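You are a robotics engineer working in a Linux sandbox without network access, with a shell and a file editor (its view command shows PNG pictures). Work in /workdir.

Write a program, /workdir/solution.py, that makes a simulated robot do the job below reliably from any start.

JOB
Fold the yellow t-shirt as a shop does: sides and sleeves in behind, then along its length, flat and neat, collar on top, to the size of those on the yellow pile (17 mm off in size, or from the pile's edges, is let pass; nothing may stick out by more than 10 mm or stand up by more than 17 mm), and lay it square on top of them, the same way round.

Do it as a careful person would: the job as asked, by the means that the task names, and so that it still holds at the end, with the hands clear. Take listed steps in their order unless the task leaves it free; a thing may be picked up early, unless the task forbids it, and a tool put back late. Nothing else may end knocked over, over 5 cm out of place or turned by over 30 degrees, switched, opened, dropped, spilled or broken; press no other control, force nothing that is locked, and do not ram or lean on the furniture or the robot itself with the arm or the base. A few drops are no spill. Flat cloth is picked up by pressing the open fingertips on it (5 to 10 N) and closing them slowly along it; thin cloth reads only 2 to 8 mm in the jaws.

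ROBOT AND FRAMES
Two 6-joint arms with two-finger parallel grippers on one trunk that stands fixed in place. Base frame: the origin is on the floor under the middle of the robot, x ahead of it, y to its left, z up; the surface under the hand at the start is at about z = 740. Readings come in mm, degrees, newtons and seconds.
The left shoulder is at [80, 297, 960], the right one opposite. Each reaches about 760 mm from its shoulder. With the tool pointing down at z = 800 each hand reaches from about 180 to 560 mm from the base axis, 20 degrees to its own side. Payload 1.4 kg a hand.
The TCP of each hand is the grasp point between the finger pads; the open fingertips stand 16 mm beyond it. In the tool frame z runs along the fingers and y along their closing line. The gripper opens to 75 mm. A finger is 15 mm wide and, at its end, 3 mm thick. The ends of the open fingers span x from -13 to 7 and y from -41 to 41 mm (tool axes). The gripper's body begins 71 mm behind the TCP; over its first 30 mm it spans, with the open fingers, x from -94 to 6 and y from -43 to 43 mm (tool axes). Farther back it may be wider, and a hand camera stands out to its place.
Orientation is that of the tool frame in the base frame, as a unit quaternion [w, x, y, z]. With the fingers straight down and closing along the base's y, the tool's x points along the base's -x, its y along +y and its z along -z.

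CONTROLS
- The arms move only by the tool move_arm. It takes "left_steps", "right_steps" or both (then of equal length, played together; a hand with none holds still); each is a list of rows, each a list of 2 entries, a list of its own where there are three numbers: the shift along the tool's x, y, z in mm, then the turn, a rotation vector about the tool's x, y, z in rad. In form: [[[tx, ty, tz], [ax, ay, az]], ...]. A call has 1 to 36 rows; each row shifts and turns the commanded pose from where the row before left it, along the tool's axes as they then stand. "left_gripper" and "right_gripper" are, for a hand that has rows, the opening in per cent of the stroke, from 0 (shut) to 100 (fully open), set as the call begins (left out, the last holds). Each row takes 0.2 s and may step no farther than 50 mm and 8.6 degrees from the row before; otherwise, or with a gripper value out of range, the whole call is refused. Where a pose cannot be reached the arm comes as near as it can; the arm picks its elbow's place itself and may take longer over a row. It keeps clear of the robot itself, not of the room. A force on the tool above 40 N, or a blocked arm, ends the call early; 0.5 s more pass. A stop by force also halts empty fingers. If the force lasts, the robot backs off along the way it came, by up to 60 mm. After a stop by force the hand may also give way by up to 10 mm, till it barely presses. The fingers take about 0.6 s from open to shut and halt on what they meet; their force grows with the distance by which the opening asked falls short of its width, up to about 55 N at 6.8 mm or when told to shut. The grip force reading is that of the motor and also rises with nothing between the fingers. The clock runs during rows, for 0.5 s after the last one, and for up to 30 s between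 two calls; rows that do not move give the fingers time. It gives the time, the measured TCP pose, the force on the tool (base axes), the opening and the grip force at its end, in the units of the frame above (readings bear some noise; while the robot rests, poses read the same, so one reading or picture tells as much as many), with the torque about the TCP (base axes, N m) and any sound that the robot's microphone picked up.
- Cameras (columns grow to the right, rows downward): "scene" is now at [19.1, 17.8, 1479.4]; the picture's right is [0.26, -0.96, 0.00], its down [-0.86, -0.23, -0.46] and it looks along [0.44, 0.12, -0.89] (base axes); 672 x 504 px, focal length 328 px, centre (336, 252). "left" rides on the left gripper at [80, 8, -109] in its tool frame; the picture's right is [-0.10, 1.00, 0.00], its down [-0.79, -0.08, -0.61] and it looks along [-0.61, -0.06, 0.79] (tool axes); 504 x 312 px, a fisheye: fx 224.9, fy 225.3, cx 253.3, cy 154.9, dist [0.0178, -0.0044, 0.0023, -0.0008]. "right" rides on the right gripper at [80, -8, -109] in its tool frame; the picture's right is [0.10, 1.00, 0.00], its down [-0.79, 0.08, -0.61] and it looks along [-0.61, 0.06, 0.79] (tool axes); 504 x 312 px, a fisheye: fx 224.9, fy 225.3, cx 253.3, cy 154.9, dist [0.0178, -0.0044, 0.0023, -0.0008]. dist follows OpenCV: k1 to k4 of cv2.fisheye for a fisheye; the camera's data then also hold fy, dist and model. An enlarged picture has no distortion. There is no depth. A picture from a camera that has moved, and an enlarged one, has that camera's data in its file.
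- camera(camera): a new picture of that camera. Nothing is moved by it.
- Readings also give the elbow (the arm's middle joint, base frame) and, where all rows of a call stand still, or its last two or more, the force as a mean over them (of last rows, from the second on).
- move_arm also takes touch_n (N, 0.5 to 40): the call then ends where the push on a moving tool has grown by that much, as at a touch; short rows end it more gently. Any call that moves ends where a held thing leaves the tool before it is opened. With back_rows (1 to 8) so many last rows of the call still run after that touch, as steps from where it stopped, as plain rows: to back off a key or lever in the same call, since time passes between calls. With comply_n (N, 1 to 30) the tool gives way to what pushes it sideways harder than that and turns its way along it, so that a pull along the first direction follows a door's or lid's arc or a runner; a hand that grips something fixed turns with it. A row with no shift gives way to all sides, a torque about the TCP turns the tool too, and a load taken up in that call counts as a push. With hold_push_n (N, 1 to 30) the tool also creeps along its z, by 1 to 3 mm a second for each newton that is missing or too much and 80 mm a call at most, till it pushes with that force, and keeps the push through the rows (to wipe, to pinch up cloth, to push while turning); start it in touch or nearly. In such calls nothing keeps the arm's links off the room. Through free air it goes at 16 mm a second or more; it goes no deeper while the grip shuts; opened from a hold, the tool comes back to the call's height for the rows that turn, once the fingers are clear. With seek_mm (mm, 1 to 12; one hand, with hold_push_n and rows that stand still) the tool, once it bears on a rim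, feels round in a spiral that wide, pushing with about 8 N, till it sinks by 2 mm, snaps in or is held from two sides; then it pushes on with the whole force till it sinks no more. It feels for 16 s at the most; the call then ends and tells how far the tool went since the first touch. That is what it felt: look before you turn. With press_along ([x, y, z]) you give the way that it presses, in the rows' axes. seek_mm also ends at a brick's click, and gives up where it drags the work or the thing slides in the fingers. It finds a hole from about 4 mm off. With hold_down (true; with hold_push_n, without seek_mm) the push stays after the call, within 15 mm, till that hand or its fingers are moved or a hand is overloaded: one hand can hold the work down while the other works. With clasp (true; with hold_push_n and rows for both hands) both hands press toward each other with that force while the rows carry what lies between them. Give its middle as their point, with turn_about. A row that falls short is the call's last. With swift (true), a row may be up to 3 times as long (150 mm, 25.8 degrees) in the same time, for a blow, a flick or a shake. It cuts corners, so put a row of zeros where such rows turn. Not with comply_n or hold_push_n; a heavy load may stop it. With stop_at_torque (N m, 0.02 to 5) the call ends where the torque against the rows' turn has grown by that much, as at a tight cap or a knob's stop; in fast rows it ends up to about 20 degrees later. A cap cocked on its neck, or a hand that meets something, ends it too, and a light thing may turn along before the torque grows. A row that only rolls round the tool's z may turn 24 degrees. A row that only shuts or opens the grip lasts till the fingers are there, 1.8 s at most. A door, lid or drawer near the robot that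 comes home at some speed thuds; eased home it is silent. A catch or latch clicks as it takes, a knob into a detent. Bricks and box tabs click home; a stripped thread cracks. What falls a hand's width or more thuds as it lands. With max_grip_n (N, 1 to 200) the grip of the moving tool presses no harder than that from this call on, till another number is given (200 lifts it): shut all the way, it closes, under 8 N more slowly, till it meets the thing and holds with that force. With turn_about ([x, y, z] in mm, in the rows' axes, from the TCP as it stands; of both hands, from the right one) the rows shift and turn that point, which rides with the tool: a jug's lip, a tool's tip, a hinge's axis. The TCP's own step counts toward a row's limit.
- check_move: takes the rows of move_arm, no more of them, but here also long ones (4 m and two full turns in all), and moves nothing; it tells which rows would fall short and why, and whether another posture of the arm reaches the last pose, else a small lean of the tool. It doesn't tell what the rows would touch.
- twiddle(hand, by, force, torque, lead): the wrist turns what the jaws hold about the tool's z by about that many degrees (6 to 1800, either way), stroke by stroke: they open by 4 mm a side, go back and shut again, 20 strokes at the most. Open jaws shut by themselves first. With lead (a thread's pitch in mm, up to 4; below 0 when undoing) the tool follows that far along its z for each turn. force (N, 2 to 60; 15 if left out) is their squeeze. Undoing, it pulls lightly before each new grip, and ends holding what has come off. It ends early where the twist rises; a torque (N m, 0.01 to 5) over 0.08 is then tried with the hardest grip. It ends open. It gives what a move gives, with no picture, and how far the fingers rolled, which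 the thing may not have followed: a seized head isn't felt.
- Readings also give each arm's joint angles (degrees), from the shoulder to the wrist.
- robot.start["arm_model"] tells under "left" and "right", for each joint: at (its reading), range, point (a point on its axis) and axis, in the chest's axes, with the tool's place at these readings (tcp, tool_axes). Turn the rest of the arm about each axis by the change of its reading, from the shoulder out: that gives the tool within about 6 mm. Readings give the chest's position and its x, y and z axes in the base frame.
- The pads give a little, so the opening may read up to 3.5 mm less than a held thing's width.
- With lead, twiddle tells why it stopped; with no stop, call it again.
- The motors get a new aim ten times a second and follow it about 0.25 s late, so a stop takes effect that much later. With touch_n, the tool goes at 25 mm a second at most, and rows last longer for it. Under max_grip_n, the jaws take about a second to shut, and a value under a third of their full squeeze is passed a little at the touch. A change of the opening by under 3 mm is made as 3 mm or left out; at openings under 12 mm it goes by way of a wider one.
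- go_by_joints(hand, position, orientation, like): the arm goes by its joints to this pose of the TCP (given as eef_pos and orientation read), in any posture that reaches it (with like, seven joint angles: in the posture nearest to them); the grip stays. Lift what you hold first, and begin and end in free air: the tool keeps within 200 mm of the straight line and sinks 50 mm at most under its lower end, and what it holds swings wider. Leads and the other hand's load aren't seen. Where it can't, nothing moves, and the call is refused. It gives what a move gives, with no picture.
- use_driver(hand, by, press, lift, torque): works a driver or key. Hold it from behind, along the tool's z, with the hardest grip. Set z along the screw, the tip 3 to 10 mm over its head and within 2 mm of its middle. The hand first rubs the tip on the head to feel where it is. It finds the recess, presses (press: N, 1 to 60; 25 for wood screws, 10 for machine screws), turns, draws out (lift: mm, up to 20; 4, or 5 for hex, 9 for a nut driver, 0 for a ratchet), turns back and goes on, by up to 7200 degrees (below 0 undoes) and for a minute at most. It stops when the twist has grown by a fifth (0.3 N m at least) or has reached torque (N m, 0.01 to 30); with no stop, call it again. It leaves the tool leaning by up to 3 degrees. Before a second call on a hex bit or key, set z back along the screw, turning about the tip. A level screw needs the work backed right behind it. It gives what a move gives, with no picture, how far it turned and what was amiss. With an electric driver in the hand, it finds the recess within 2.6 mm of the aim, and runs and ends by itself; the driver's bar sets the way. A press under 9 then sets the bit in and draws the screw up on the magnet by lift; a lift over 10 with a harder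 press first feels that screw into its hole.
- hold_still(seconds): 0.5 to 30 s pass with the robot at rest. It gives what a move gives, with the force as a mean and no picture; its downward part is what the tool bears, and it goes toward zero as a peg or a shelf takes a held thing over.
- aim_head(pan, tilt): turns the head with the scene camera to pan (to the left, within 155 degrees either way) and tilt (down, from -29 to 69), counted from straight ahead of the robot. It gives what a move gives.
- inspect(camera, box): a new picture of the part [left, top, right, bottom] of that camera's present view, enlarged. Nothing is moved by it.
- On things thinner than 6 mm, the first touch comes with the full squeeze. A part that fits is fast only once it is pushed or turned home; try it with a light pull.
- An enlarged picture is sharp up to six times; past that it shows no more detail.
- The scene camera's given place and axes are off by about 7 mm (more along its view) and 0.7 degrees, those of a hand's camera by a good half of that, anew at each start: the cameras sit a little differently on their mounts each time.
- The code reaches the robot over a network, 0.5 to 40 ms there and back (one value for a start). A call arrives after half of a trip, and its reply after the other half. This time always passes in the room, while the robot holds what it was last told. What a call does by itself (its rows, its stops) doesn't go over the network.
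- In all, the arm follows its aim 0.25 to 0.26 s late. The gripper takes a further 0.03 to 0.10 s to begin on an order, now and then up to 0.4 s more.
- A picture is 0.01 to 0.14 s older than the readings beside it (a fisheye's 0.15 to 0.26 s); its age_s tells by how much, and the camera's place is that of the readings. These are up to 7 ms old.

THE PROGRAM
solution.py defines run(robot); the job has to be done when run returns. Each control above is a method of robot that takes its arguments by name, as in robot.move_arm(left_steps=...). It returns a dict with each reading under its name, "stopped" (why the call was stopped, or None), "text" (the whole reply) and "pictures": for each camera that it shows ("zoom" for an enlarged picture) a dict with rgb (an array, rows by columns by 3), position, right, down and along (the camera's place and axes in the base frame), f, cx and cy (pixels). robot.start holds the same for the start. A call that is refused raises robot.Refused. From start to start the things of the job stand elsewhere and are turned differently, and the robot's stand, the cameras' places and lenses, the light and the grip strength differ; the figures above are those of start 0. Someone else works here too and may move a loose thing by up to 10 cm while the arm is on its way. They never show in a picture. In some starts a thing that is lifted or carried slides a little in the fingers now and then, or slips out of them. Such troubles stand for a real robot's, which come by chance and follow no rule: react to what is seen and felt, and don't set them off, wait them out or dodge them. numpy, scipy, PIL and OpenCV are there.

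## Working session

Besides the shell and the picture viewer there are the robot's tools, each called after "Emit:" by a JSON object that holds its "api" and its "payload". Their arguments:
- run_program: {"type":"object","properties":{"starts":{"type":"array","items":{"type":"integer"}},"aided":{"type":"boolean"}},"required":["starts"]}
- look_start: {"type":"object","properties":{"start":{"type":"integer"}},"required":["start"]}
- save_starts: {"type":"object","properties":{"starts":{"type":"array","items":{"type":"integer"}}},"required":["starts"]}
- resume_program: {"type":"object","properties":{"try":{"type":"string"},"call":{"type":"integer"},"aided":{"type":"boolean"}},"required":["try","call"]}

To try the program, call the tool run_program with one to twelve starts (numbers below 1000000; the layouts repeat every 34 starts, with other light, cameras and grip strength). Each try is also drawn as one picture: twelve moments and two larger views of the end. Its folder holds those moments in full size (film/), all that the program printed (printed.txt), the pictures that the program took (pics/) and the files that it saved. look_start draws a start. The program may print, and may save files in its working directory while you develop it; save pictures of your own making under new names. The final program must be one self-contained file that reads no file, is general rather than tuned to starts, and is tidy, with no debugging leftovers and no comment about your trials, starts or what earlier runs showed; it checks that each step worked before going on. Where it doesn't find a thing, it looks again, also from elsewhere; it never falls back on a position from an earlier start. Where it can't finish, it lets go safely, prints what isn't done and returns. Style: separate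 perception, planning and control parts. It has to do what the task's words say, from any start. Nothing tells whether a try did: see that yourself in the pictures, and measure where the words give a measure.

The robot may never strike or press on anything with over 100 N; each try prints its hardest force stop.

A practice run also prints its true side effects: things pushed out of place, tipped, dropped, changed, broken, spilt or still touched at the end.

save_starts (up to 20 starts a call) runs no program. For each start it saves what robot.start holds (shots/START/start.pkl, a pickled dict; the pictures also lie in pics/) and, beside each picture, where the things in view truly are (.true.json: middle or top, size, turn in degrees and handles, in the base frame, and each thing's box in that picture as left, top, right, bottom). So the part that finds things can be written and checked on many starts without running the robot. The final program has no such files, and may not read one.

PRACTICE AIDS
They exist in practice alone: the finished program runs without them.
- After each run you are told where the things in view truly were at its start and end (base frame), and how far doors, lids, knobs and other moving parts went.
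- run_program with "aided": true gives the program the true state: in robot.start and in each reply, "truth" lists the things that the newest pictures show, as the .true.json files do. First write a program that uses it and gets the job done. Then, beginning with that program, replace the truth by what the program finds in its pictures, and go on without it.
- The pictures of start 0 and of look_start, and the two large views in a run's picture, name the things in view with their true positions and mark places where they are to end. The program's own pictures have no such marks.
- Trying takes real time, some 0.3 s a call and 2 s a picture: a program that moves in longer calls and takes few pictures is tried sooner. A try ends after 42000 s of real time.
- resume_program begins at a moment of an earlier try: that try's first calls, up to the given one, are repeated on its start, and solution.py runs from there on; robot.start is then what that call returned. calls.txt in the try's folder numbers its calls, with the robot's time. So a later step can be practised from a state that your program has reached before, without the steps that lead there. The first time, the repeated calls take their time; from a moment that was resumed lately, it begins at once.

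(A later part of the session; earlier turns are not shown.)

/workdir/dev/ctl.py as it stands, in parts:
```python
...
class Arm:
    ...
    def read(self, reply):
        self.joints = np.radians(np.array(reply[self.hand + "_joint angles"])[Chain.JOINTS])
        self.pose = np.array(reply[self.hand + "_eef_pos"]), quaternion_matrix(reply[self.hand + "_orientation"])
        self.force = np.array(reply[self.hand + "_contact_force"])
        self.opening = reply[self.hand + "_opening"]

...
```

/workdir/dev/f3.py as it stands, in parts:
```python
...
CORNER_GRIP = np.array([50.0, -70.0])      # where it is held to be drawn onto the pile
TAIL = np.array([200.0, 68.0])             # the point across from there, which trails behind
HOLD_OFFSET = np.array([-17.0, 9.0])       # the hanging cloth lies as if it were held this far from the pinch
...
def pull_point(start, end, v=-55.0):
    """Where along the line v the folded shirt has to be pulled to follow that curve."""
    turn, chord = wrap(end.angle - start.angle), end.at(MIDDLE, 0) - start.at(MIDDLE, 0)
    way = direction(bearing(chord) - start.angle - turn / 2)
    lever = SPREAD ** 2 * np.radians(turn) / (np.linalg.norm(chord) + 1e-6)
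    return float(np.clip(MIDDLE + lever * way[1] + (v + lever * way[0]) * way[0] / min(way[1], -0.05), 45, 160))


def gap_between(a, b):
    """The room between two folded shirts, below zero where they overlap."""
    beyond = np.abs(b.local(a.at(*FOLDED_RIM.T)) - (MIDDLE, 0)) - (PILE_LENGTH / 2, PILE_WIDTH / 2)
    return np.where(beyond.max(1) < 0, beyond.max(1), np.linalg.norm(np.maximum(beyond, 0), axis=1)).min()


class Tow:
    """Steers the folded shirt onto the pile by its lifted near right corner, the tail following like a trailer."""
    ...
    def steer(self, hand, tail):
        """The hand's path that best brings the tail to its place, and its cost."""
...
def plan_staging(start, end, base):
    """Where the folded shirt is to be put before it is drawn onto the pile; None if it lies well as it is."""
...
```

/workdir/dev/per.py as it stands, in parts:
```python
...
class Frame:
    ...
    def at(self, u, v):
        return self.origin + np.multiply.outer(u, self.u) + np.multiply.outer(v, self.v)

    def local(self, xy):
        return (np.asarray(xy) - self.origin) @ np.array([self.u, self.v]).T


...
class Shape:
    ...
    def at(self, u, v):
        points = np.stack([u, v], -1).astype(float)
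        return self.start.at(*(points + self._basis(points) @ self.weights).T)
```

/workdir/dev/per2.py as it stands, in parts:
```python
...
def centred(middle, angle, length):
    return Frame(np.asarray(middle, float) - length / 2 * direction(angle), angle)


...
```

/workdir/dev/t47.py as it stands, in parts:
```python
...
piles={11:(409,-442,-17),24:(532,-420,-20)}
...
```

```bash
cd /workdir/dev; cat p19.py f3.py fake.py; cat /tmp/fk.sh; cat t47.py t44.py t39.py
```

```text
def run(robot):
    J = Job(robot); m = J.m
    view = J.look(); F, share = find_flat_shirt(view)
    Q, share = find_pile(view, F.at(*OUTLINE.T)); note(f"START {F.origin} {F.angle:.1f} pile {Q.at(108, 0)} {Q.angle:.1f}")
    J.free = view.grid.fill(rect(Q, -20, 235, 112)) == 0
    def shape_of(F, outline, name):
        view = J.look(rect(F, -60, 500, 300)); mask = view.blob(rect(F, 0, 400)) & J.free
        s = Shape(view.contour(mask), F, outline)
        note(f"{name}: shift {F.local(s.frame.origin)} {s.frame.angle - F.angle:.1f} share {s.share:.2f} strain {s.strain:.1f}")
        keep(name, view, s.frame, [s.at(*along_outline(outline, 10).T)])
        return s, mask, view.grid.distance(mask)
    def measure(F, length, z, name):
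        view = J.look(rect(F, -60, length + 60, 200), z); mask = view.blob(rect(F, 0, length - 30)) & J.free
        S = square_up(view, mask, F, length)
        (ul, vl), (ur, vr) = side_edge(view, mask, S, 1, (10, length - 35)), side_edge(view, mask, S, -1, (10, length - 35))
        ev, eu = end_edge(view, mask, S, 1, (-85, 85)); end = np.percentile(eu, 95); k = len(vl) // 9
        note(f"{name}: at {S.origin} {S.angle:.1f} shift {F.local(S.origin)} {S.angle - F.angle:.1f} left {vl[::k]} right {vr[::k]} end {end:.0f} {eu[::17]}")
        keep(name, view, S, [rect(S, 0, length)], z=z, u=(-40, length + 30), v=(-150, 150))
        return S, end, {"left": (ul, vl), "right": (ur, vr), "end": (ev, eu)}, mask, view.grid.distance(mask)
    path = [(362, 380), (362, 352), (300, 320), (215, 240), (45, 42)]
    lift, high3, top, tilt = 6, 55, 100, 24
    s, mask, field = shape_of(F, OUTLINE, "0")
    T = centred((np.clip(F.at(216, 0)[0], 470, 490), 165), -84, 432)
    J.turn(s, T, field, rect(Q, -6, 223), lift)
    s, mask, field = shape_of(T, OUTLINE, "1")
    hem, shoulder = 96, 99
    F = centred((530, 70), -135, 432)
    J.flip(s, Frame(F.at(0, -27), F.angle), hem, shoulder, field, path)
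    s, mask, field = shape_of(F, half_outline(hem, shoulder), "2")
    J.fold_over(s, mask, (184, 188), field, 50)
    S, end, edges, mask, field = measure(s.frame, 430, 746, "3")
    S = Frame(S.origin, wrap(S.angle))
    corners = {}
    for h, name in (("left", "right"), ("right", "left")):
        v = np.median(edges[name][1][-35:-5]) + {'left': 18, 'right': -17}[h]; corners[h] = (float(np.interp(v, *edges["end"])), float(v))
    K = J.fold_length(S, end, corners, mask, field, high3, 238, VAR % 2 == 1)
    K, end, edges, mask, field = measure(K, 225, 754, "5")
    Q, share = find_pile(View([J.zoom(rect(Q, -120, 350, 220))]), rect(K, 0, 225, 100)); note(f"PILE {Q.at(108, 0)} {Q.angle:.1f} share {share:.2f}")
    cost, at, S = plan_approach(K, centred(Q.at(110, 0), Q.angle, end), m.chains["right"].points[0][:2]); note(f"PLAN cost {cost:.1f} at {at} {S and (S.at(112, 0), round(S.angle))}")
    if S is not None:
        J.stage(K, S, edges, field)
        K, end, edges, mask, field = measure(S, 225, 754, "7")
    mark = Print(J.view.cameras[-1], K, 768)
    length = end
    T = J.drag(K, at, length, edges, Q, mask, field, top, tilt, mark)
    view = J.look(rect(Q, -100, 330, 200), 790)
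    J.truth_error()
    P, score = mark.find(view.cameras[-1], T, 810)
    note(f"  PRINT end {T.local(P.at(length / 2, 0)) - (length / 2, 0)} {P.angle - T.angle:.1f} score {score:.2f}")
    keep("6", view, Q, [rect(Q, -6, 223)], z=795, u=(-60, 280), v=(-150, 150))
    J.survey(T, 62, "6"); m.travel(PARK)
    state(m, "end")

# ---------------------------------------------------------------- planning: the ways of the cloth

SHIRT_LENGTH = 432.0
MIDDLE, SPREAD = 112.0, 80.0               # of the folded shirt: the u of its middle, and its radius of gyration
CORNER_GRIP = np.array([50.0, -70.0])      # where it is held to be drawn onto the pile
TAIL = np.array([200.0, 68.0])             # the point across from there, which trails behind
HOLD_OFFSET = np.array([-17.0, 9.0])       # the hanging cloth lies as if it were held this far from the pinch


def above(xy, height=0.0):
    return np.r_[xy, TABLE_Z + height]


def between(a, b, shift, turn):
    """The spread shirt's frame part of the way from a to b."""
    middle = a.at(SHIRT_LENGTH / 2, 0) + shift * (b.at(SHIRT_LENGTH / 2, 0) - a.at(SHIRT_LENGTH / 2, 0))
    return centred(middle, a.angle + turn * (b.angle - a.angle), SHIRT_LENGTH)


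def turning_frames(start, end, pile, count=6, diagonal=-42.0):
    """The spread shirt's places while it is turned: it is shifted mostly along the held diagonal, clear of the pile."""
    angles = np.linspace(start.angle, end.angle, count + 1)
    ease = [np.outer(direction(a), direction(a)) + 0.12 * np.eye(2) for a in (angles[1:] + angles[:-1]) / 2 + diagonal]
    middles = np.tile(start.at(SHIRT_LENGTH / 2, 0), (count + 1, 1))
    rim, edge = cKDTree(along_outline(pile, 10)), along_outline(OUTLINE, 10).T
    for i in range(1, count + 1):
        pull = np.linalg.solve(sum(ease[i - 1:]), end.at(SHIRT_LENGTH / 2, 0) - middles[i - 1])
        middles[i] = middles[i - 1] + ease[i - 1] @ pull
        for _ in range(20 * (i < count)):
            if rim.query(centred(middles[i], angles[i], SHIRT_LENGTH).at(*edge))[0].min() > 30:
                break
            middles[i, 1] += 6
    return [centred(middle, angle, SHIRT_LENGTH) for middle, angle in zip(middles, angles)]


def trailing_angle(start, end, angle, length=240.0):
    """The way that a thing lies after its front was towed in a straight line."""
    off = np.radians(wrap(angle - bearing(end - start)))
    return angle + np.degrees(2 * np.arctan(np.tan(off / 2) * np.exp(-np.linalg.norm(end - start) / length)) - off)


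def arc_frame(start, end, share):
    """The frame that far along the one steady curve which leads from start to end."""
    turn, chord = wrap(end.angle - start.angle), end.origin - start.origin
    length = share * np.linalg.norm(chord) * np.sinc(share * turn / 360) / np.sinc(turn / 360)
    return Frame(start.origin + length * direction(bearing(chord) + turn * (share - 1) / 2), start.angle + share * turn)


def pull_point(start, end, v=-55.0):
    """Where along the line v the folded shirt has to be pulled to follow that curve."""
    turn, chord = wrap(end.angle - start.angle), end.at(MIDDLE, 0) - start.at(MIDDLE, 0)
    way = direction(bearing(chord) - start.angle - turn / 2)
    lever = SPREAD ** 2 * np.radians(turn) / (np.linalg.norm(chord) + 1e-6)
    return float(np.clip(MIDDLE + lever * way[1] + (v + lever * way[0]) * way[0] / min(way[1], -0.05), 45, 160))


def gap_between(a, b):
    """The room between two folded shirts, below zero where they overlap."""
    beyond = np.abs(b.local(a.at(*FOLDED_RIM.T)) - (MIDDLE, 0)) - (PILE_LENGTH / 2, PILE_WIDTH / 2)
    return np.where(beyond.max(1) < 0, beyond.max(1), np.linalg.norm(np.maximum(beyond, 0), axis=1)).min()


class Tow:
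    """Steers the folded shirt onto the pile by its lifted near right corner, the tail following like a trailer."""

    TOP, LOW = 100.0, 58.0       # heights of the hand over the table: on the way, and at the end
    SHARES = np.linspace(0, 1, 25)
    BOWS = np.array([(a, b) for a in np.arange(-150, 151, 15.0) for b in np.arange(-180, 91, 10.0)])

    def __init__(self, end, grip, base):
        self.goal, self.tail_goal, self.base = end.at(*grip), end.at(*TAIL), base
        self.length, self.diagonal = np.linalg.norm(TAIL - grip), bearing(TAIL - grip)
        self.back = direction(end.angle + self.diagonal)

    def left(self, hand):
        return np.linalg.norm(hand - self.goal, axis=-1)

    def height(self, left):
        return np.interp(left, (10, 22, 36, 54, 54 + self.TOP - 99.9, 280, 330, 410), (self.LOW, 76, 96, 100, self.TOP, self.TOP, 76, 24))

    def trail(self, paths, tail, drift=True):
        """Where the tail is at each point of the hand's paths. The lifted corner turns the shirt a little on its own."""
        tails, left = [np.broadcast_to(tail, paths[:, 0].shape)], self.left(paths)
        rise = self.height(left) - np.interp(left, (15, 190), (52, -18))
        reach = np.sqrt(self.length ** 2 - rise ** 2)
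        turns = drift * np.radians(np.interp(left[:, 1:], (170, 210), (-2.5, -12))) * np.linalg.norm(np.diff(paths, axis=1), axis=2) / reach[:, 1:]
        for i in range(1, paths.shape[1]):
            way = tails[-1] - paths[:, i]
            angle = np.arctan2(way[:, 1], way[:, 0]) + turns[:, i - 1]
            distance = np.minimum(reach[:, i], np.linalg.norm(way, axis=1))
            tails.append(paths[:, i] + distance[:, None] * np.c_[np.cos(angle), np.sin(angle)])
        return np.stack(tails, 1)

    def steer(self, hand, tail):
        """The hand's path that best brings the tail to its place, and its cost."""
        s, chord = self.SHARES[:, None], self.goal - hand
        bows = self.BOWS * min(np.linalg.norm(chord) / 250, 1) ** 0.5
        offsets = 3 * s * (1 - s) * (bows[:, None, :1] * (1 - s) + bows[:, None, 1:] * s)
        paths = hand + s * chord + offsets * direction(bearing(chord) - 90)
        tails, steps = self.trail(paths, tail), np.diff(paths, axis=1)
        ahead = paths[:, :-1] - tails[:, :-1]
        slip = wrap(np.degrees(np.arctan2(steps[..., 1], steps[..., 0]) - np.arctan2(ahead[..., 1], ahead[..., 0])))
        allowed = np.interp(self.left(paths[:, 1:]), (10, 50), (5, 30))
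        strain = ((slip + 8) / 22) ** 2 + (np.maximum(slip - allowed, 0) / 6) ** 2 + (np.maximum(-slip - 60, 0) / 6) ** 2
        overreach = np.maximum(np.linalg.norm(paths - self.base, axis=2).max(1) - 560, 0)
        miss = (tails[:, -1] - self.tail_goal) @ (self.back[::-1] * (-1, 1))
        costs = (miss / 3.5) ** 2 + (strain * np.linalg.norm(steps, axis=2)).sum(1) / 150 + (overreach / 8) ** 2
        self.debug = miss[costs.argmin()], slip[costs.argmin(), ::4], bows[costs.argmin()], overreach[costs.argmin()]
        return paths[costs.argmin()], float(costs.min())

    def angles(self, path, tail):
        """How the hand is to turn along its path."""
        ways = self.trail(path[None], tail, drift=False)[0] - path
        angles = np.degrees(np.unwrap(np.arctan2(ways[:, 1], ways[:, 0])))
        return angles - self.diagonal + self.SHARES * (bearing(self.back) - angles[-1])


def plan_staging(start, end, base):
    """Where the folded shirt is to be put before it is drawn onto the pile; None if it lies well as it is."""
    tow = Tow(end, CORNER_GRIP + HOLD_OFFSET, base)

    def tow_cost(frame):
        return tow.steer(frame.at(*CORNER_GRIP), frame.at(*TAIL))[1]

    plans = [(tow_cost(start) - 3, None)] if gap_between(start, end) > 8 else []
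    for turn in range(-10, 71, 10):
        for way in range(30, 101, 7):
            for distance in range(200, 400, 10):
                hand = tow.goal + distance * direction(end.angle + way)
                frame = Frame(hand - Frame((0, 0), end.angle + turn).at(*CORNER_GRIP), end.angle + turn)
                if gap_between(frame, end) > 22 and all(gap_between(arc_frame(start, frame, share), end) > 14 for share in (0.7, 0.8, 0.9)):
                    at = pull_point(start, frame)
                    overreach = max(np.linalg.norm(frame.at(at, -55) - base) - 570, 0)
                    near_edge = max(230 - frame.rectangle(0, 225)[:, 0].min(), 0)
                    plans.append((tow_cost(frame) + (overreach / 12) ** 2 + near_edge / 10 + (at in (45, 160)), frame))
                    break
    return min(plans, key=lambda plan: plan[0])


def misfit(shift, turn):
    """How far the worst edge of the folded shirt lies from the pile's, if it is off by this shift and turn."""
    return np.abs(shift) + np.abs(np.radians(turn))[..., None] * (0.9 * PILE_WIDTH / 2, 0.9 * PILE_LENGTH / 2)


def plan_nudge(shift, turn):
    """The side, the place along it and the pull (u, v) that best undo this shift and turn, and the misfit then left."""
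    plans = []
    lengths = np.arange(0, 61, 1.0)
    for side in (1, -1):
        for at in range(50, 176, 5):
            lever = np.array([at - MIDDLE, 60 * side])
            for slant in np.linspace(0, 1, 6):
                way = direction(90 * side + slant * wrap(bearing(lever) - 90 * side))
                spin = (lever[0] * way[1] - lever[1] * way[0]) / SPREAD ** 2
                left = misfit(shift + lengths[:, None] * way, turn + np.degrees(spin * lengths))
                best = (np.linalg.norm(left, ord=4, axis=1) + 0.03 * lengths).argmin()
                pull = lengths[best] * (way + spin * lever[::-1] * (-1, 1))
                plans.append((np.linalg.norm(left[best], ord=4), side, at, pull, np.degrees(spin * lengths[best])))
    return min(plans, key=lambda plan: plan[0])
"""dry run: perfect arms, still pictures"""
import sys,os,pickle,json,numpy as np
os.makedirs('/tmp/fake_start'+sys.argv[1],exist_ok=True); os.chdir('/tmp/fake_start'+sys.argv[1]); open('log.txt','w')
exec(open('/workdir/solution.py').read())
s=int(sys.argv[1])%34
class R:
    class Refused(Exception): pass
    def __init__(self):
        self.start=pickle.load(open(f'/workdir/shots/{s}/start.pkl','rb')); self.r=dict(self.start); self.r['stopped']=None
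        self.r['truth']=json.load(open(f'/workdir/shots/{s}/pics/000_scene.true.json'))['things']
        self.C={h:Chain(self.start,h) for h in HANDS}; self.q={h:self.C[h].zero.copy() for h in HANDS}; self.cmd={h:(self.C[h].tcp,self.C[h].tool) for h in HANDS}
    def aim_head(self,**k): return self.r
    def hold_still(self,**k): return self.r
    def camera(self,camera): return self.r
    def inspect(self,camera,box): return dict(self.r,pictures={'zoom':self.r['pictures']['scene']})
    def move_arm(self,**k):
        self.n=getattr(self,"n",0)+1
        for h in HANDS:
            if h+'_steps' not in k: continue
            assert len(k[h+'_steps'])<=36
            for sh,tu in k[h+'_steps']:
                assert np.linalg.norm(sh)<=50 and np.linalg.norm(tu)<=.15
                p,T=self.cmd[h]; self.cmd[h]=p,T=p+T@sh,T@Rot.from_rotvec(tu).as_matrix()
                for _ in range(4):
                    a,A,pts,ax=self.C[h].forward(self.q[h]); Jm=np.vstack([cross(ax,a-pts).T,ax.T*100])
                    self.q[h]=self.q[h]+np.linalg.solve(Jm.T@Jm+np.eye(6),Jm.T@np.r_[p-a,100*Rot.from_matrix(T@A.T).as_rotvec()])
            a,A,_,_=self.C[h].forward(self.q[h]); d=np.degrees(self.q[h])
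            self.r[h+'_joint angles']=[d[0],d[1],0,*d[2:]]; self.r[h+'_eef_pos']=a; x=Rot.from_matrix(A).as_quat(); self.r[h+'_orientation']=[x[3],*x[:3]]
            if h+'_gripper' in k: self.r[h+'_opening']=max(k[h+'_gripper']*.75,2.5)
            n=len(k[h+'_steps'])
        self.r['t']+=n*.2+.5
        return dict(self.r)
FRICTION=FRICTION*0
Arm.learn_place=lambda *a,**k:True; Arm.learn_fingers=lambda *a,**k:None

_n=[0]; _S=Shape
class Shape:
    share=1.;strain=0.
    def __init__(self,edge,frame,outline): self.frame=frame
    def at(self,u,v): return self.frame.at(u,v)
def side_edge(view,mask,frame,side,r): u=np.arange(*r,dtype=float); return u,np.full(len(u),90.*side)
def square_up(view,mask,frame,length): _n[0]=length; return frame
def end_edge(view,mask,frame,end,r): v=np.arange(*r,dtype=float); return v,np.full(len(v),float(_n[0]) if end>0 else 0.)
def fit_box(view,mask,frame): return frame,229,189
View.blob=lambda self,near,z=None: self.grid.fill(near)>0
_r=R(); _t=_r.r['truth']; _Q=[centred(_t[1]['centre'][:2],_t[1]['yaw']+90,229) if len(_t)>1 else centred((409,-442),-17,229)]
find_pile=lambda view,other:(_Q[0],1.0)
Job.press=lambda self,goals,*a,**k: self.m.glide([goals])
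follow_edges=lambda view,mask,model,guess,*a:(guess,1.0)
class Print:
    def __init__(self,*a): pass
    def find(self,camera,guess,z): return guess,1.0
os.environ["FAKE"]="1"
run(_r); print('t',_r.r['t'])
#!/bin/sh
cd /workdir/dev
for s in "$@"; do echo "== $s"; python3 fake.py $s 2>&1 | tail -3; grep -E "hard|drag at|PLAN|stage at|travel|SHORT|^[0-9]:" /tmp/fake_start$s/log.txt | sed -E 's/^([0-9]:).*/\1/' | cut -c1-200; done
exec(open('/workdir/dev/off.py').read())
Frame.rectangle=lambda self,a,b,h=94.5: rect(self,a,b,h)
FOLDED_RIM=along_outline(rect(Frame((0,0),0),0,225),8)
exec(open('/workdir/dev/f3.py').read())
piles={11:(409,-442,-17),24:(532,-420,-20)}
for s in range(34):
    t=json.load(open(f'/workdir/shots/{s}/pics/000_scene.true.json'))['things']
    f=[x for x in t if 'folded' in x['name']]
    if f: f=max(f,key=lambda x:x['centre'][2]); piles[s]=(*f['centre'][:2],f['yaw']+90)
base=np.array([60,-300.])
if __name__=='__main__':
  import time
  for s,(x,y,a) in sorted(piles.items(),key=lambda p:p[1][0]):
    T=centred((x,y),a,228); K=centred((410,55),25,228); t0=time.time()
    c,S=plan_staging(K,T,base); o=f'{s:2d} {x:4.0f} {y:5.0f} {a:4.0f} cost {c:4.1f} '
    if S is not None:
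        u=pull_point(K,S); o+=f'grip {T.local(S.at(*CORNER_GRIP))-(114,0)} turn {S.angle-T.angle:.0f} u {u:.0f} R {np.linalg.norm(S.at(u,-55)-base):.0f} gap {gap_between(S,T):.0f}'
    S=S or K; tow=Tow(T,CORNER_GRIP+HOLD_OFFSET,base); tow.steer(S.at(*CORNER_GRIP),S.at(*TAIL)); print(o,*[np.round(x) for x in tow.debug],round(time.time()-t0,1))
exec(open('/workdir/dev/t43.py').read().split("if __name__")[0])
from viz import sheet
ims=[];rows=[]
def rigid(a,b):
    p,q=a-a.mean(0),b-b.mean(0); t=np.degrees(np.arctan2((p[:,0]*q[:,1]-p[:,1]*q[:,0]).sum(),(p*q).sum()))
    return Frame(b.mean(0)-Frame((0,0),t).at(*a.mean(0)),t)
for e in DATA:
    K,P,T=e['K'],e['P'],e['T']
    v7=View([cam(e['fs']['7'])],754); Q=centred(T.at(e['length']/2,0),T.angle,220)
    free=v7.grid.fill(rect(Q,-20,235,112))==0
    m7=v7.blob(rect(K,0,195))&free
    ring=K.local(v7.contour(m7)); model=np.c_[ring,outward_normals(ring,5)]
    model=model[(ring[:,0]>125)&(ring[:,1]>10)][::2]
    M=np.array([200.,60])
    out=[]
    for t in ('a','b'):
        if t not in e['fs']: continue
        v=View([cam(e['fs'][t])],754); tip=e['tips'][t][:2]
        guess=Frame((0,0),T.angle-(12 if t=='a' else 0)); guess=Frame(tip-guess.at(*(e['grip']+(12,12))),guess.angle)
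        mask=v.blob(rect(guess,60,200,70))
        H,share=follow_edges(v,mask,model,guess,45,24)
        out.append((t,P.local(H.at(*M)-e['seen']),H.angle-P.angle,share))
        img=v.image(lambda r:r,754).copy()
        for p in v.grid.index(H.at(*model[:,:2].T)): cv2.circle(img,tuple(np.round(p).astype(int)),1,(0,0,255),-1)
        c=np.round(v.grid.index(guess.at(130,0))).astype(int); im=img[c[1]-130:c[1]+130,c[0]-130:c[0]+130].copy(); cv2.putText(im,e['d'][-3:]+t,(3,14),0,.5,(255,255,255),2); ims.append(im)
    # truth
    a=np.vstack([e['C']['7'][0][1:,:2],e['C']['7'][1][:2]]); Kp=Frame(P.local(K.origin-e['seen']),K.angle-P.angle)
    res={}
    for t in e['C']:
        b=np.vstack([e['C'][t][0][1:,:2],e['C'][t][1][:2]]); F=rigid(Kp.local(a),b); G=rigid(Kp.local(a)[[1,3]],b[[1,3]])
        res[t]=(F,G)
    F,G=res['d']; tb=P.local(e['tips']['b'][:2]-e['seen']); td=P.local(e['tips']['d'][:2]-e['seen'])
    print(e['d'][-12:],' '.join(f"{t} M {m} ang {an:.0f} sh {s:.2f} true {res[t][1].at(*M)}" for t,m,an,s in out),'| tipb',tb,'tipd',td,'d: M',G.at(*M),F.at(*M),'ang %.1f'%F.angle,'centre',F.at(e['length']/2,0))
    rows.append(np.r_[out[-1][1],tb,td,F.at(*M),F.angle,res['b'][1].at(*M),e['length']])
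sheet(ims,'/tmp/a.png',6); np.save('/tmp/rows.npy',rows)
import sys,re,glob,numpy as np
np.set_printoptions(precision=0,suppress=True,linewidth=200)
run=sys.argv[1]
def R(a): a=np.radians(a); return np.array([[np.cos(a),-np.sin(a)],[np.sin(a),np.cos(a)]])
for d in sorted(glob.glob(f'/workdir/runs/{run}_start*'),key=lambda p:int(p.split('start')[-1].split('_')[0])):
    L=open(d+'/log.txt').read(); print('==',d[-8:])
    slabs=re.findall(r'SLAB \[(-?\d+), (-?\d+), 77\d\] (-?[\d.]+)',L)
    q=re.search(r'PILE \[ *(\S+) +(\S+) *\] (\S+)',L); qs=np.array(q.groups(),float)
    p0=np.array(slabs[0],float) if slabs else np.array([532,-420,-20.]); pe=np.array(slabs[-1],float) if slabs else p0
    print('  pile',p0,'seen',(qs[:2]-p0[:2])@R(p0[2]),round(qs[2]-p0[2],1),'moved',pe-p0)
    tail=L[L.index('\n5:')-400:]; tag=None;last=None
    for line in tail.split('\n'):
        m=re.match(r'\[(\w+)\]',line)
        if m: tag=m.group(1)
        m=re.match(r' +r tip=\[([^]]*)\]',line)
        if m: tip=np.array(m.group(1).split(),float)
        m=re.search(r'TRUTH top (\d+) .* corners (\[\[.*\]\])',line)
        if m:
            c=np.array(eval(m.group(2)),float); last=(m.group(1),c)
            if tag in('a','b','c','d','e','f'):
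                l=(c[:,:2]-p0[:2])@R(p0[2]); o=np.argsort(np.arctan2(*(l-l.mean(0)).T[::-1])); l=l[o]
                print(f'  {tag} top {m.group(1)} tip {(tip[:2]-p0[:2])@R(p0[2])} {tip[2]:.0f}',' '.join(str(x) for x in l),c[o,2])
        m=re.match(r'([57]): at \[([^]]*)\] (\S+) shift (.*?\] \S+) .* end (\d+)',line)
        if m:
            c=last[1]; l=(c[:,:2]-np.array(m.group(2).split(),float))@R(float(m.group(3))); o=np.argsort(np.arctan2(*(l-l.mean(0)).T[::-1]))
            print(f'  {m.group(1)} top {last[0]} shift {m.group(4)} end {m.group(5)}',' '.join(str(x) for x in l[o]))
        if re.search('drag at|stage at|STOP|SHORT|TRAIL|hard',line): print('   ',line.strip()[:130])
```

```bash
cd /workdir/dev; cat tops.py off.py t46.py t42.py; python3 tops.py 026 6 250
```

```text
import sys,glob,os,numpy as np,cv2
from viz import sheet
from PIL import Image
# tops.py RUN names(comma) width [starts]
runs=sorted(glob.glob(f'/workdir/runs/{sys.argv[1]}_start*'),key=lambda p:int(p.split('start')[-1].split('_')[0]))
if len(sys.argv)>4: runs=[r for r in runs if r.split('start')[-1] in sys.argv[4].split(',')]
names=sys.argv[2].split(','); w=int(sys.argv[3]); ims=[]
runs=[r for r in runs if any(os.path.exists(f'{r}/top_{n}.png') for n in names)]
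for r in runs:
    for n in names:
        f=f'{r}/top_{n}.png'
        i=np.array(Image.open(f).convert('RGB')) if os.path.exists(f) else np.zeros((560,560,3),np.uint8)
        i=cv2.resize(i,(w,int(w*i.shape[0]/i.shape[1])),interpolation=cv2.INTER_AREA); cv2.putText(i,r.split('start')[-1]+':'+n,(3,14),0,.5,(255,255,255),2); cv2.putText(i,r.split('start')[-1]+':'+n,(3,14),0,.5,(0,0,0),1); ims.append(i)
cols=max(1,1700//w//len(names))*len(names)
sheet(ims,'/tmp/a.png',cols)
"""offline access to the drags of runs 025/026"""
import sys,glob,json,re,pickle,os,numpy as np,cv2
from PIL import Image
D='/workdir/dev/'
for f in ('head.py','per.py','kin.py','per2.py','per3.py'): exec(open(D+f).read())
np.set_printoptions(precision=1,suppress=True,linewidth=200)
def wrap(d): return (d+180)%360-180
def rect(frame,u0,u1,half=94.5): return frame.at(np.array([u0,u0,u1,u1],float),np.array([half,-half,-half,half]))
def cam(f):
    j=json.load(open(f[:-4]+'.json')); j['rgb']=np.array(Image.open(f).convert('RGB')); return Camera(j)
def drags(run):
    for d in sorted(glob.glob(f'/workdir/runs/{run}_start*'),key=lambda p:int(p.split('start')[-1].split('_')[0])):
        L=open(d+'/log.txt').read()
        fs=[f for f in sorted(glob.glob(d+'/pics/*zoom.png')) if json.load(open(f[:-4]+'.json'))['position'][2]>1300]
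        truths=re.findall(r'TRUTH top (\d+) own .* neck (\S.*?\]|None) corners (\[\[.*\]\])',L)
        yield d,L,fs,truths
exec(open('/workdir/dev/off.py').read())
from viz import sheet
ims=[]
for d,L,fs,tr in drags('026'):
    o,a,z,shots=pickle.load(open(d+'/survey_6.pkl','rb'))
    for s in shots:
        i=cv2.resize(s['rgb'],(420,int(420*s['rgb'].shape[0]/s['rgb'].shape[1])),interpolation=cv2.INTER_AREA); i=cv2.copyMakeBorder(i,0,max(0,330-len(i)),0,0,0)[:330]; cv2.putText(i,d[-3:],(3,14),0,.5,(255,255,255),2); ims.append(i)
    print(d[-3:],Frame(o,a).local(s['position'][:2]),s['position'][2],s['rgb'].shape)
sheet(ims,'/tmp/a.png',4)
import sys,glob,json,numpy as np,cv2
from viz import sheet
from PIL import Image
ims=[];w=int(sys.argv[4])
for s in sys.argv[2].split(','):
    fs=[f for f in sorted(glob.glob(f'/workdir/runs/{sys.argv[1]}_start{s}/pics/*zoom.png')) if json.load(open(f[:-4]+'.json'))['position'][2]>1300]
    for k in sys.argv[3].split(','):
        i=np.array(Image.open(fs[int(k)]).convert('RGB')); i=cv2.resize(i,(w,w*i.shape[0]//i.shape[1]),interpolation=cv2.INTER_AREA)
        cv2.putText(i,f'{s}:{k}',(3,14),0,.5,(255,255,255),2); ims.append(i)
sheet(ims,'/tmp/a.png',int(sys.argv[5]))
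```

View /tmp/a.png

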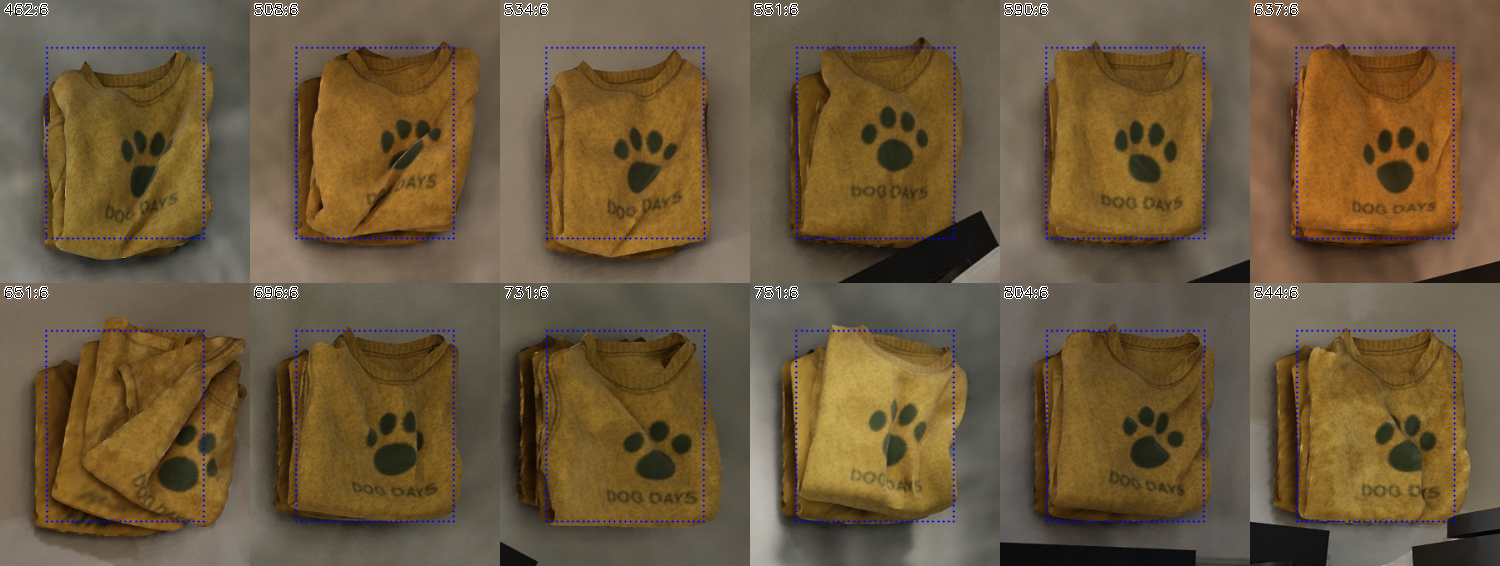

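```bash
cd /workdir/dev; cat > t48.py <<'EOF'
src=open('/workdir/dev/t47.py').read().split("if __name__")[0]
exec(src)
code=open('/workdir/dev/f3.py').read().replace("- 570, 0)","- LIM, 0)").replace("overreach / 12","overreach / 3").replace("- 560, 0)","- 590, 0)").replace("range(30, 101, 7)","range(30, 122, 7)")
exec(code)
for LIM in (590,620):
  for s in (30,20,24,32):
    x,y,a=piles[s]
    T=centred((x,y),a,228); K=centred((410,55),25,228)
    c,S=plan_staging(K,T,base); o=f'{LIM} {s:2d} {x:4.0f} {y:5.0f} {a:4.0f} cost {c:4.1f} '
    if S is not None:
        u=pull_point(K,S); o+=f'grip {T.local(S.at(*CORNER_GRIP))-(114,0)} turn {S.angle-T.angle:.0f} u {u:.0f} R {np.linalg.norm(S.at(u,-55)-base):.0f} Rg {np.linalg.norm(S.at(50,-70)-base):.0f} gap {gap_between(S,T):.0f}'
    S=S or K; tow=Tow(T,CORNER_GRIP+HOLD_OFFSET,base); tow.steer(S.at(*CORNER_GRIP),S.at(*TAIL)); print(o,*[np.round(x) for x in tow.debug])
print(sorted((round(x),round(y),round(a),s) for s,(x,y,a) in piles.items()))
EOF
python3 t48.py
```

```text
590 30  484  -344  -20 cost 66.6 grip [ 16.2 147.5] turn 0 u 160 R 602 Rg 498 gap 28 9.0 [ 84.  58.  29.  -7. -39. -48.] [-144. -173.] 0.0
590 20  526  -349  -16 cost 171.3 grip [-13.  148.2] turn 0 u 160 R 610 Rg 504 gap 29 29.0 [ 91.  64.  35.  -3. -36. -46.] [-141. -169.] 0.0
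590 24  532  -420  -20 cost 199.9 grip [-35.2 174.6] turn -10 u 160 R 602 Rg 502 gap 29 32.0 [107.  79.  47.   8. -25. -37.] [-147. -176.] 0.0
590 32  452  -307  -12 cost  6.1 grip [107.8 172.1] turn 70 u 103 R 581 Rg 551 gap 22 1.0 [ -6.  -8. -17. -35. -54. -58.] [-150. -180.] 0.0
620 30  484  -344  -20 cost 17.9 grip [107.8 172.1] turn 70 u 115 R 630 Rg 590 gap 22 1.0 [ -6.  -8. -17. -35. -54. -58.] [-150. -180.] 0.0
620 20  526  -349  -16 cost 77.9 grip [ 67.4 176.5] turn 70 u 112 R 625 Rg 588 gap 27 29.0 [  3.  -2. -14. -35. -56. -60.] [-150. -180.] 0.0
620 24  532  -420  -20 cost 84.0 grip [ 67.4 176.5] turn 70 u 110 R 628 Rg 596 gap 27 29.0 [  3.  -2. -14. -35. -56. -60.] [-150. -180.] 12.0
620 32  452  -307  -12 cost  4.2 grip [149.2 161.3] turn 70 u 108 R 616 Rg 584 gap 26 0.0 [-18. -21. -29. -39. -46. -46.] [-135. -110.] 0.0
[(275, -351, 3, 14), (308, -332, 14, 26), (309, -401, -27, 7), (310, -425, -20, 21), (313, -513, 6, 28), (317, -292, 30, 10), (319, -362, -2, 13), (321, -425, -24, 33), (324, -461, 28, 6), (328, -383, 3, 22), (337, -453, -1, 29), (354, -352, -14, 25), (363, -464, 18, 15), (363, -329, 2, 23), (364, -472, 26, 31), (365, -348, -20, 12), (367, -370, 20, 0), (368, -305, 12, 9), (370, -526, -18, 5), (370, -378, 6, 3), (371, -486, 28, 17), (373, -417, 1, 1), (380, -452, -28, 19), (395, -349, 0, 8), (396, -285, 4, 18), (404, -302, -13, 2), (406, -446, 0, 27), (409, -442, -17, 11), (422, -376, 16, 4), (452, -307, -12, 32), (479, -476, 14, 16), (484, -344, -20, 30), (526, -349, -16, 20), (532, -420, -20, 24)]
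```

```bash
cd /workdir/runs; for d in 025_start* 026_start*; do echo "$d $(grep -E '^3:' $d/log.txt | sed -E 's/.* end ([0-9]+).*/\1/') $(grep -E '^5:' $d/log.txt | sed -E 's/.*shift (.*) left.* end ([0-9]+).*/\1 end \2/') | $(grep -B3 -E '^5:' $d/log.txt | grep TRUTH | sed -E 's/.*top ([0-9]+) own.*/\1/') | $(grep 'hem guess' $d/log.txt | sed -E 's/.*found//') $(grep -c MISSED $d/log.txt)"; done
```

```text
025_start126 443 [11.9 -7. ] 6.5 end 225 | 790 |  [ 1.1 18.8] -0.3 share 0.65 hands [297.  -17.2] 0
025_start166 443 [ 18.9 -13.9] 7.9 end 234 | 782 |  [ 2.4 21.2] -2.2 share 0.91 hands [291.2 -10. ] 0
025_start202 432 [25.   0.9] -0.8 end 234 | 779 |  [-0.  10.1] 2.0 share 0.35 hands [285.  -20.1] 0
025_start206 433 [ 7.9 20. ] -6.2 end 245 | 784 |  [-4.7 16.2] -0.6 share 0.82 hands [288.8 -13. ] 0
025_start257 435 [10.9 -2.2] 4.0 end 221 | 781 |  [ 4.9 20.4] -1.9 share 0.82 hands [279.1 -10.9] 0
025_start272 430 [ 6.  -2.4] 2.9 end 232 | 780 |  [-0.4 13.9] -1.5 share 0.76 hands [282.7  -6.4] 0
025_start311 429 [11.   2.5] 0.7 end 229 | 777 |  [-5.5 12.2] -3.1 share 0.74 hands [282.7   3.1] 0
025_start354 446 [ 18.1 -44.2] 3.7 end 233 | 814 |  0
025_start390 432 [11.  -0.5] 0.6 end 230 | 782 |  [-6.8 18.4] -1.7 share 0.77 hands [286.3  -9.9] 0
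025_start425 436 [ 11.  -13.1] 7.3 end 227 | 790 |  [-0.3 16.5] 1.3 share 0.73 hands [285.1 -22.9] 0
025_start44 439 [19.   6.7] -1.7 end 231 | 785 |  [ 7.6 17.4] -1.9 share 0.75 hands [279.3  -7.9] 0
025_start88 440 [15.9 -3.3] 2.8 end 229 | 786 |  [ 3.6 17.1] -0.1 share 0.81 hands [285.9 -16.4] 0
026_start462 433 [11.5  5.3] -0.8 end 234 | 784 |  [ 1.9 10.7] -1.5 share 0.78 hands [283.8  -3.5] 0
026_start508 427 [24.  12.1] -1.6 end 229 | 779 |  [ 0.4 -1.2] 1.4 share 0.44 hands [283.3  -5.9] 0
026_start534 441 [15.  -6.2] 4.2 end 238 | 779 |  [21.1 23.9] -0.8 share 0.71 hands [274.7 -20.3] 0
026_start551 432 [44.   0.1] 1.3 end 252 | 783 |  [ 8.7 -5.4] 2.7 share 0.77 hands [284.   -8.2] 0
026_start590 426 [14.   3.8] 0.7 end 229 | 785 |  [ 7.8 15.1] -4.7 share 0.80 hands [275.    7.5] 0
026_start637 438 [12.  12.4] -1.2 end 230 | 777 |  [ 11.5 -39.7] 5.9 share 0.60 hands [278.6  11.1] 0
026_start651 429 [1.  7.8] -3.4 end 222 | 782 |  [-12.5  -6.3] -1.7 share 0.79 hands [289.7  14.9] 2
026_start696 425 [18.   3.7] -0.5 end 231 | 786 |  [ 1.2 -3.4] 0.9 share 0.81 hands [276.4  -1.2] 1
026_start731 430 [13.   7.2] -0.9 end 235 | 786 |  [ 2.2 17.1] -3.8 share 0.70 hands [277.8   1.3] 0
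026_start751 438 [20.   9.4] -0.1 end 230 | 777 |  [ -2.  -19.1] 0.3 share 0.74 hands [294.1  17.7] 0
026_start804 426 [22.  -3.6] 2.0 end 216 | 790 |  [-7.1 23.5] -0.0 share 0.98 hands [282.1 -23.3] 0
026_start844 429 [20.   8.3] -0.2 end 235 | 777 |  [  6.1 -11.3] 2.6 share 0.80 hands [277.6  -1.1] 0
```

```bash
cd /workdir/dev; python3 tops.py 026 3,5 210; cp /tmp/a.png /tmp/b.png; python3 tops.py 025 3,5 210
```

```text
(no output)
```

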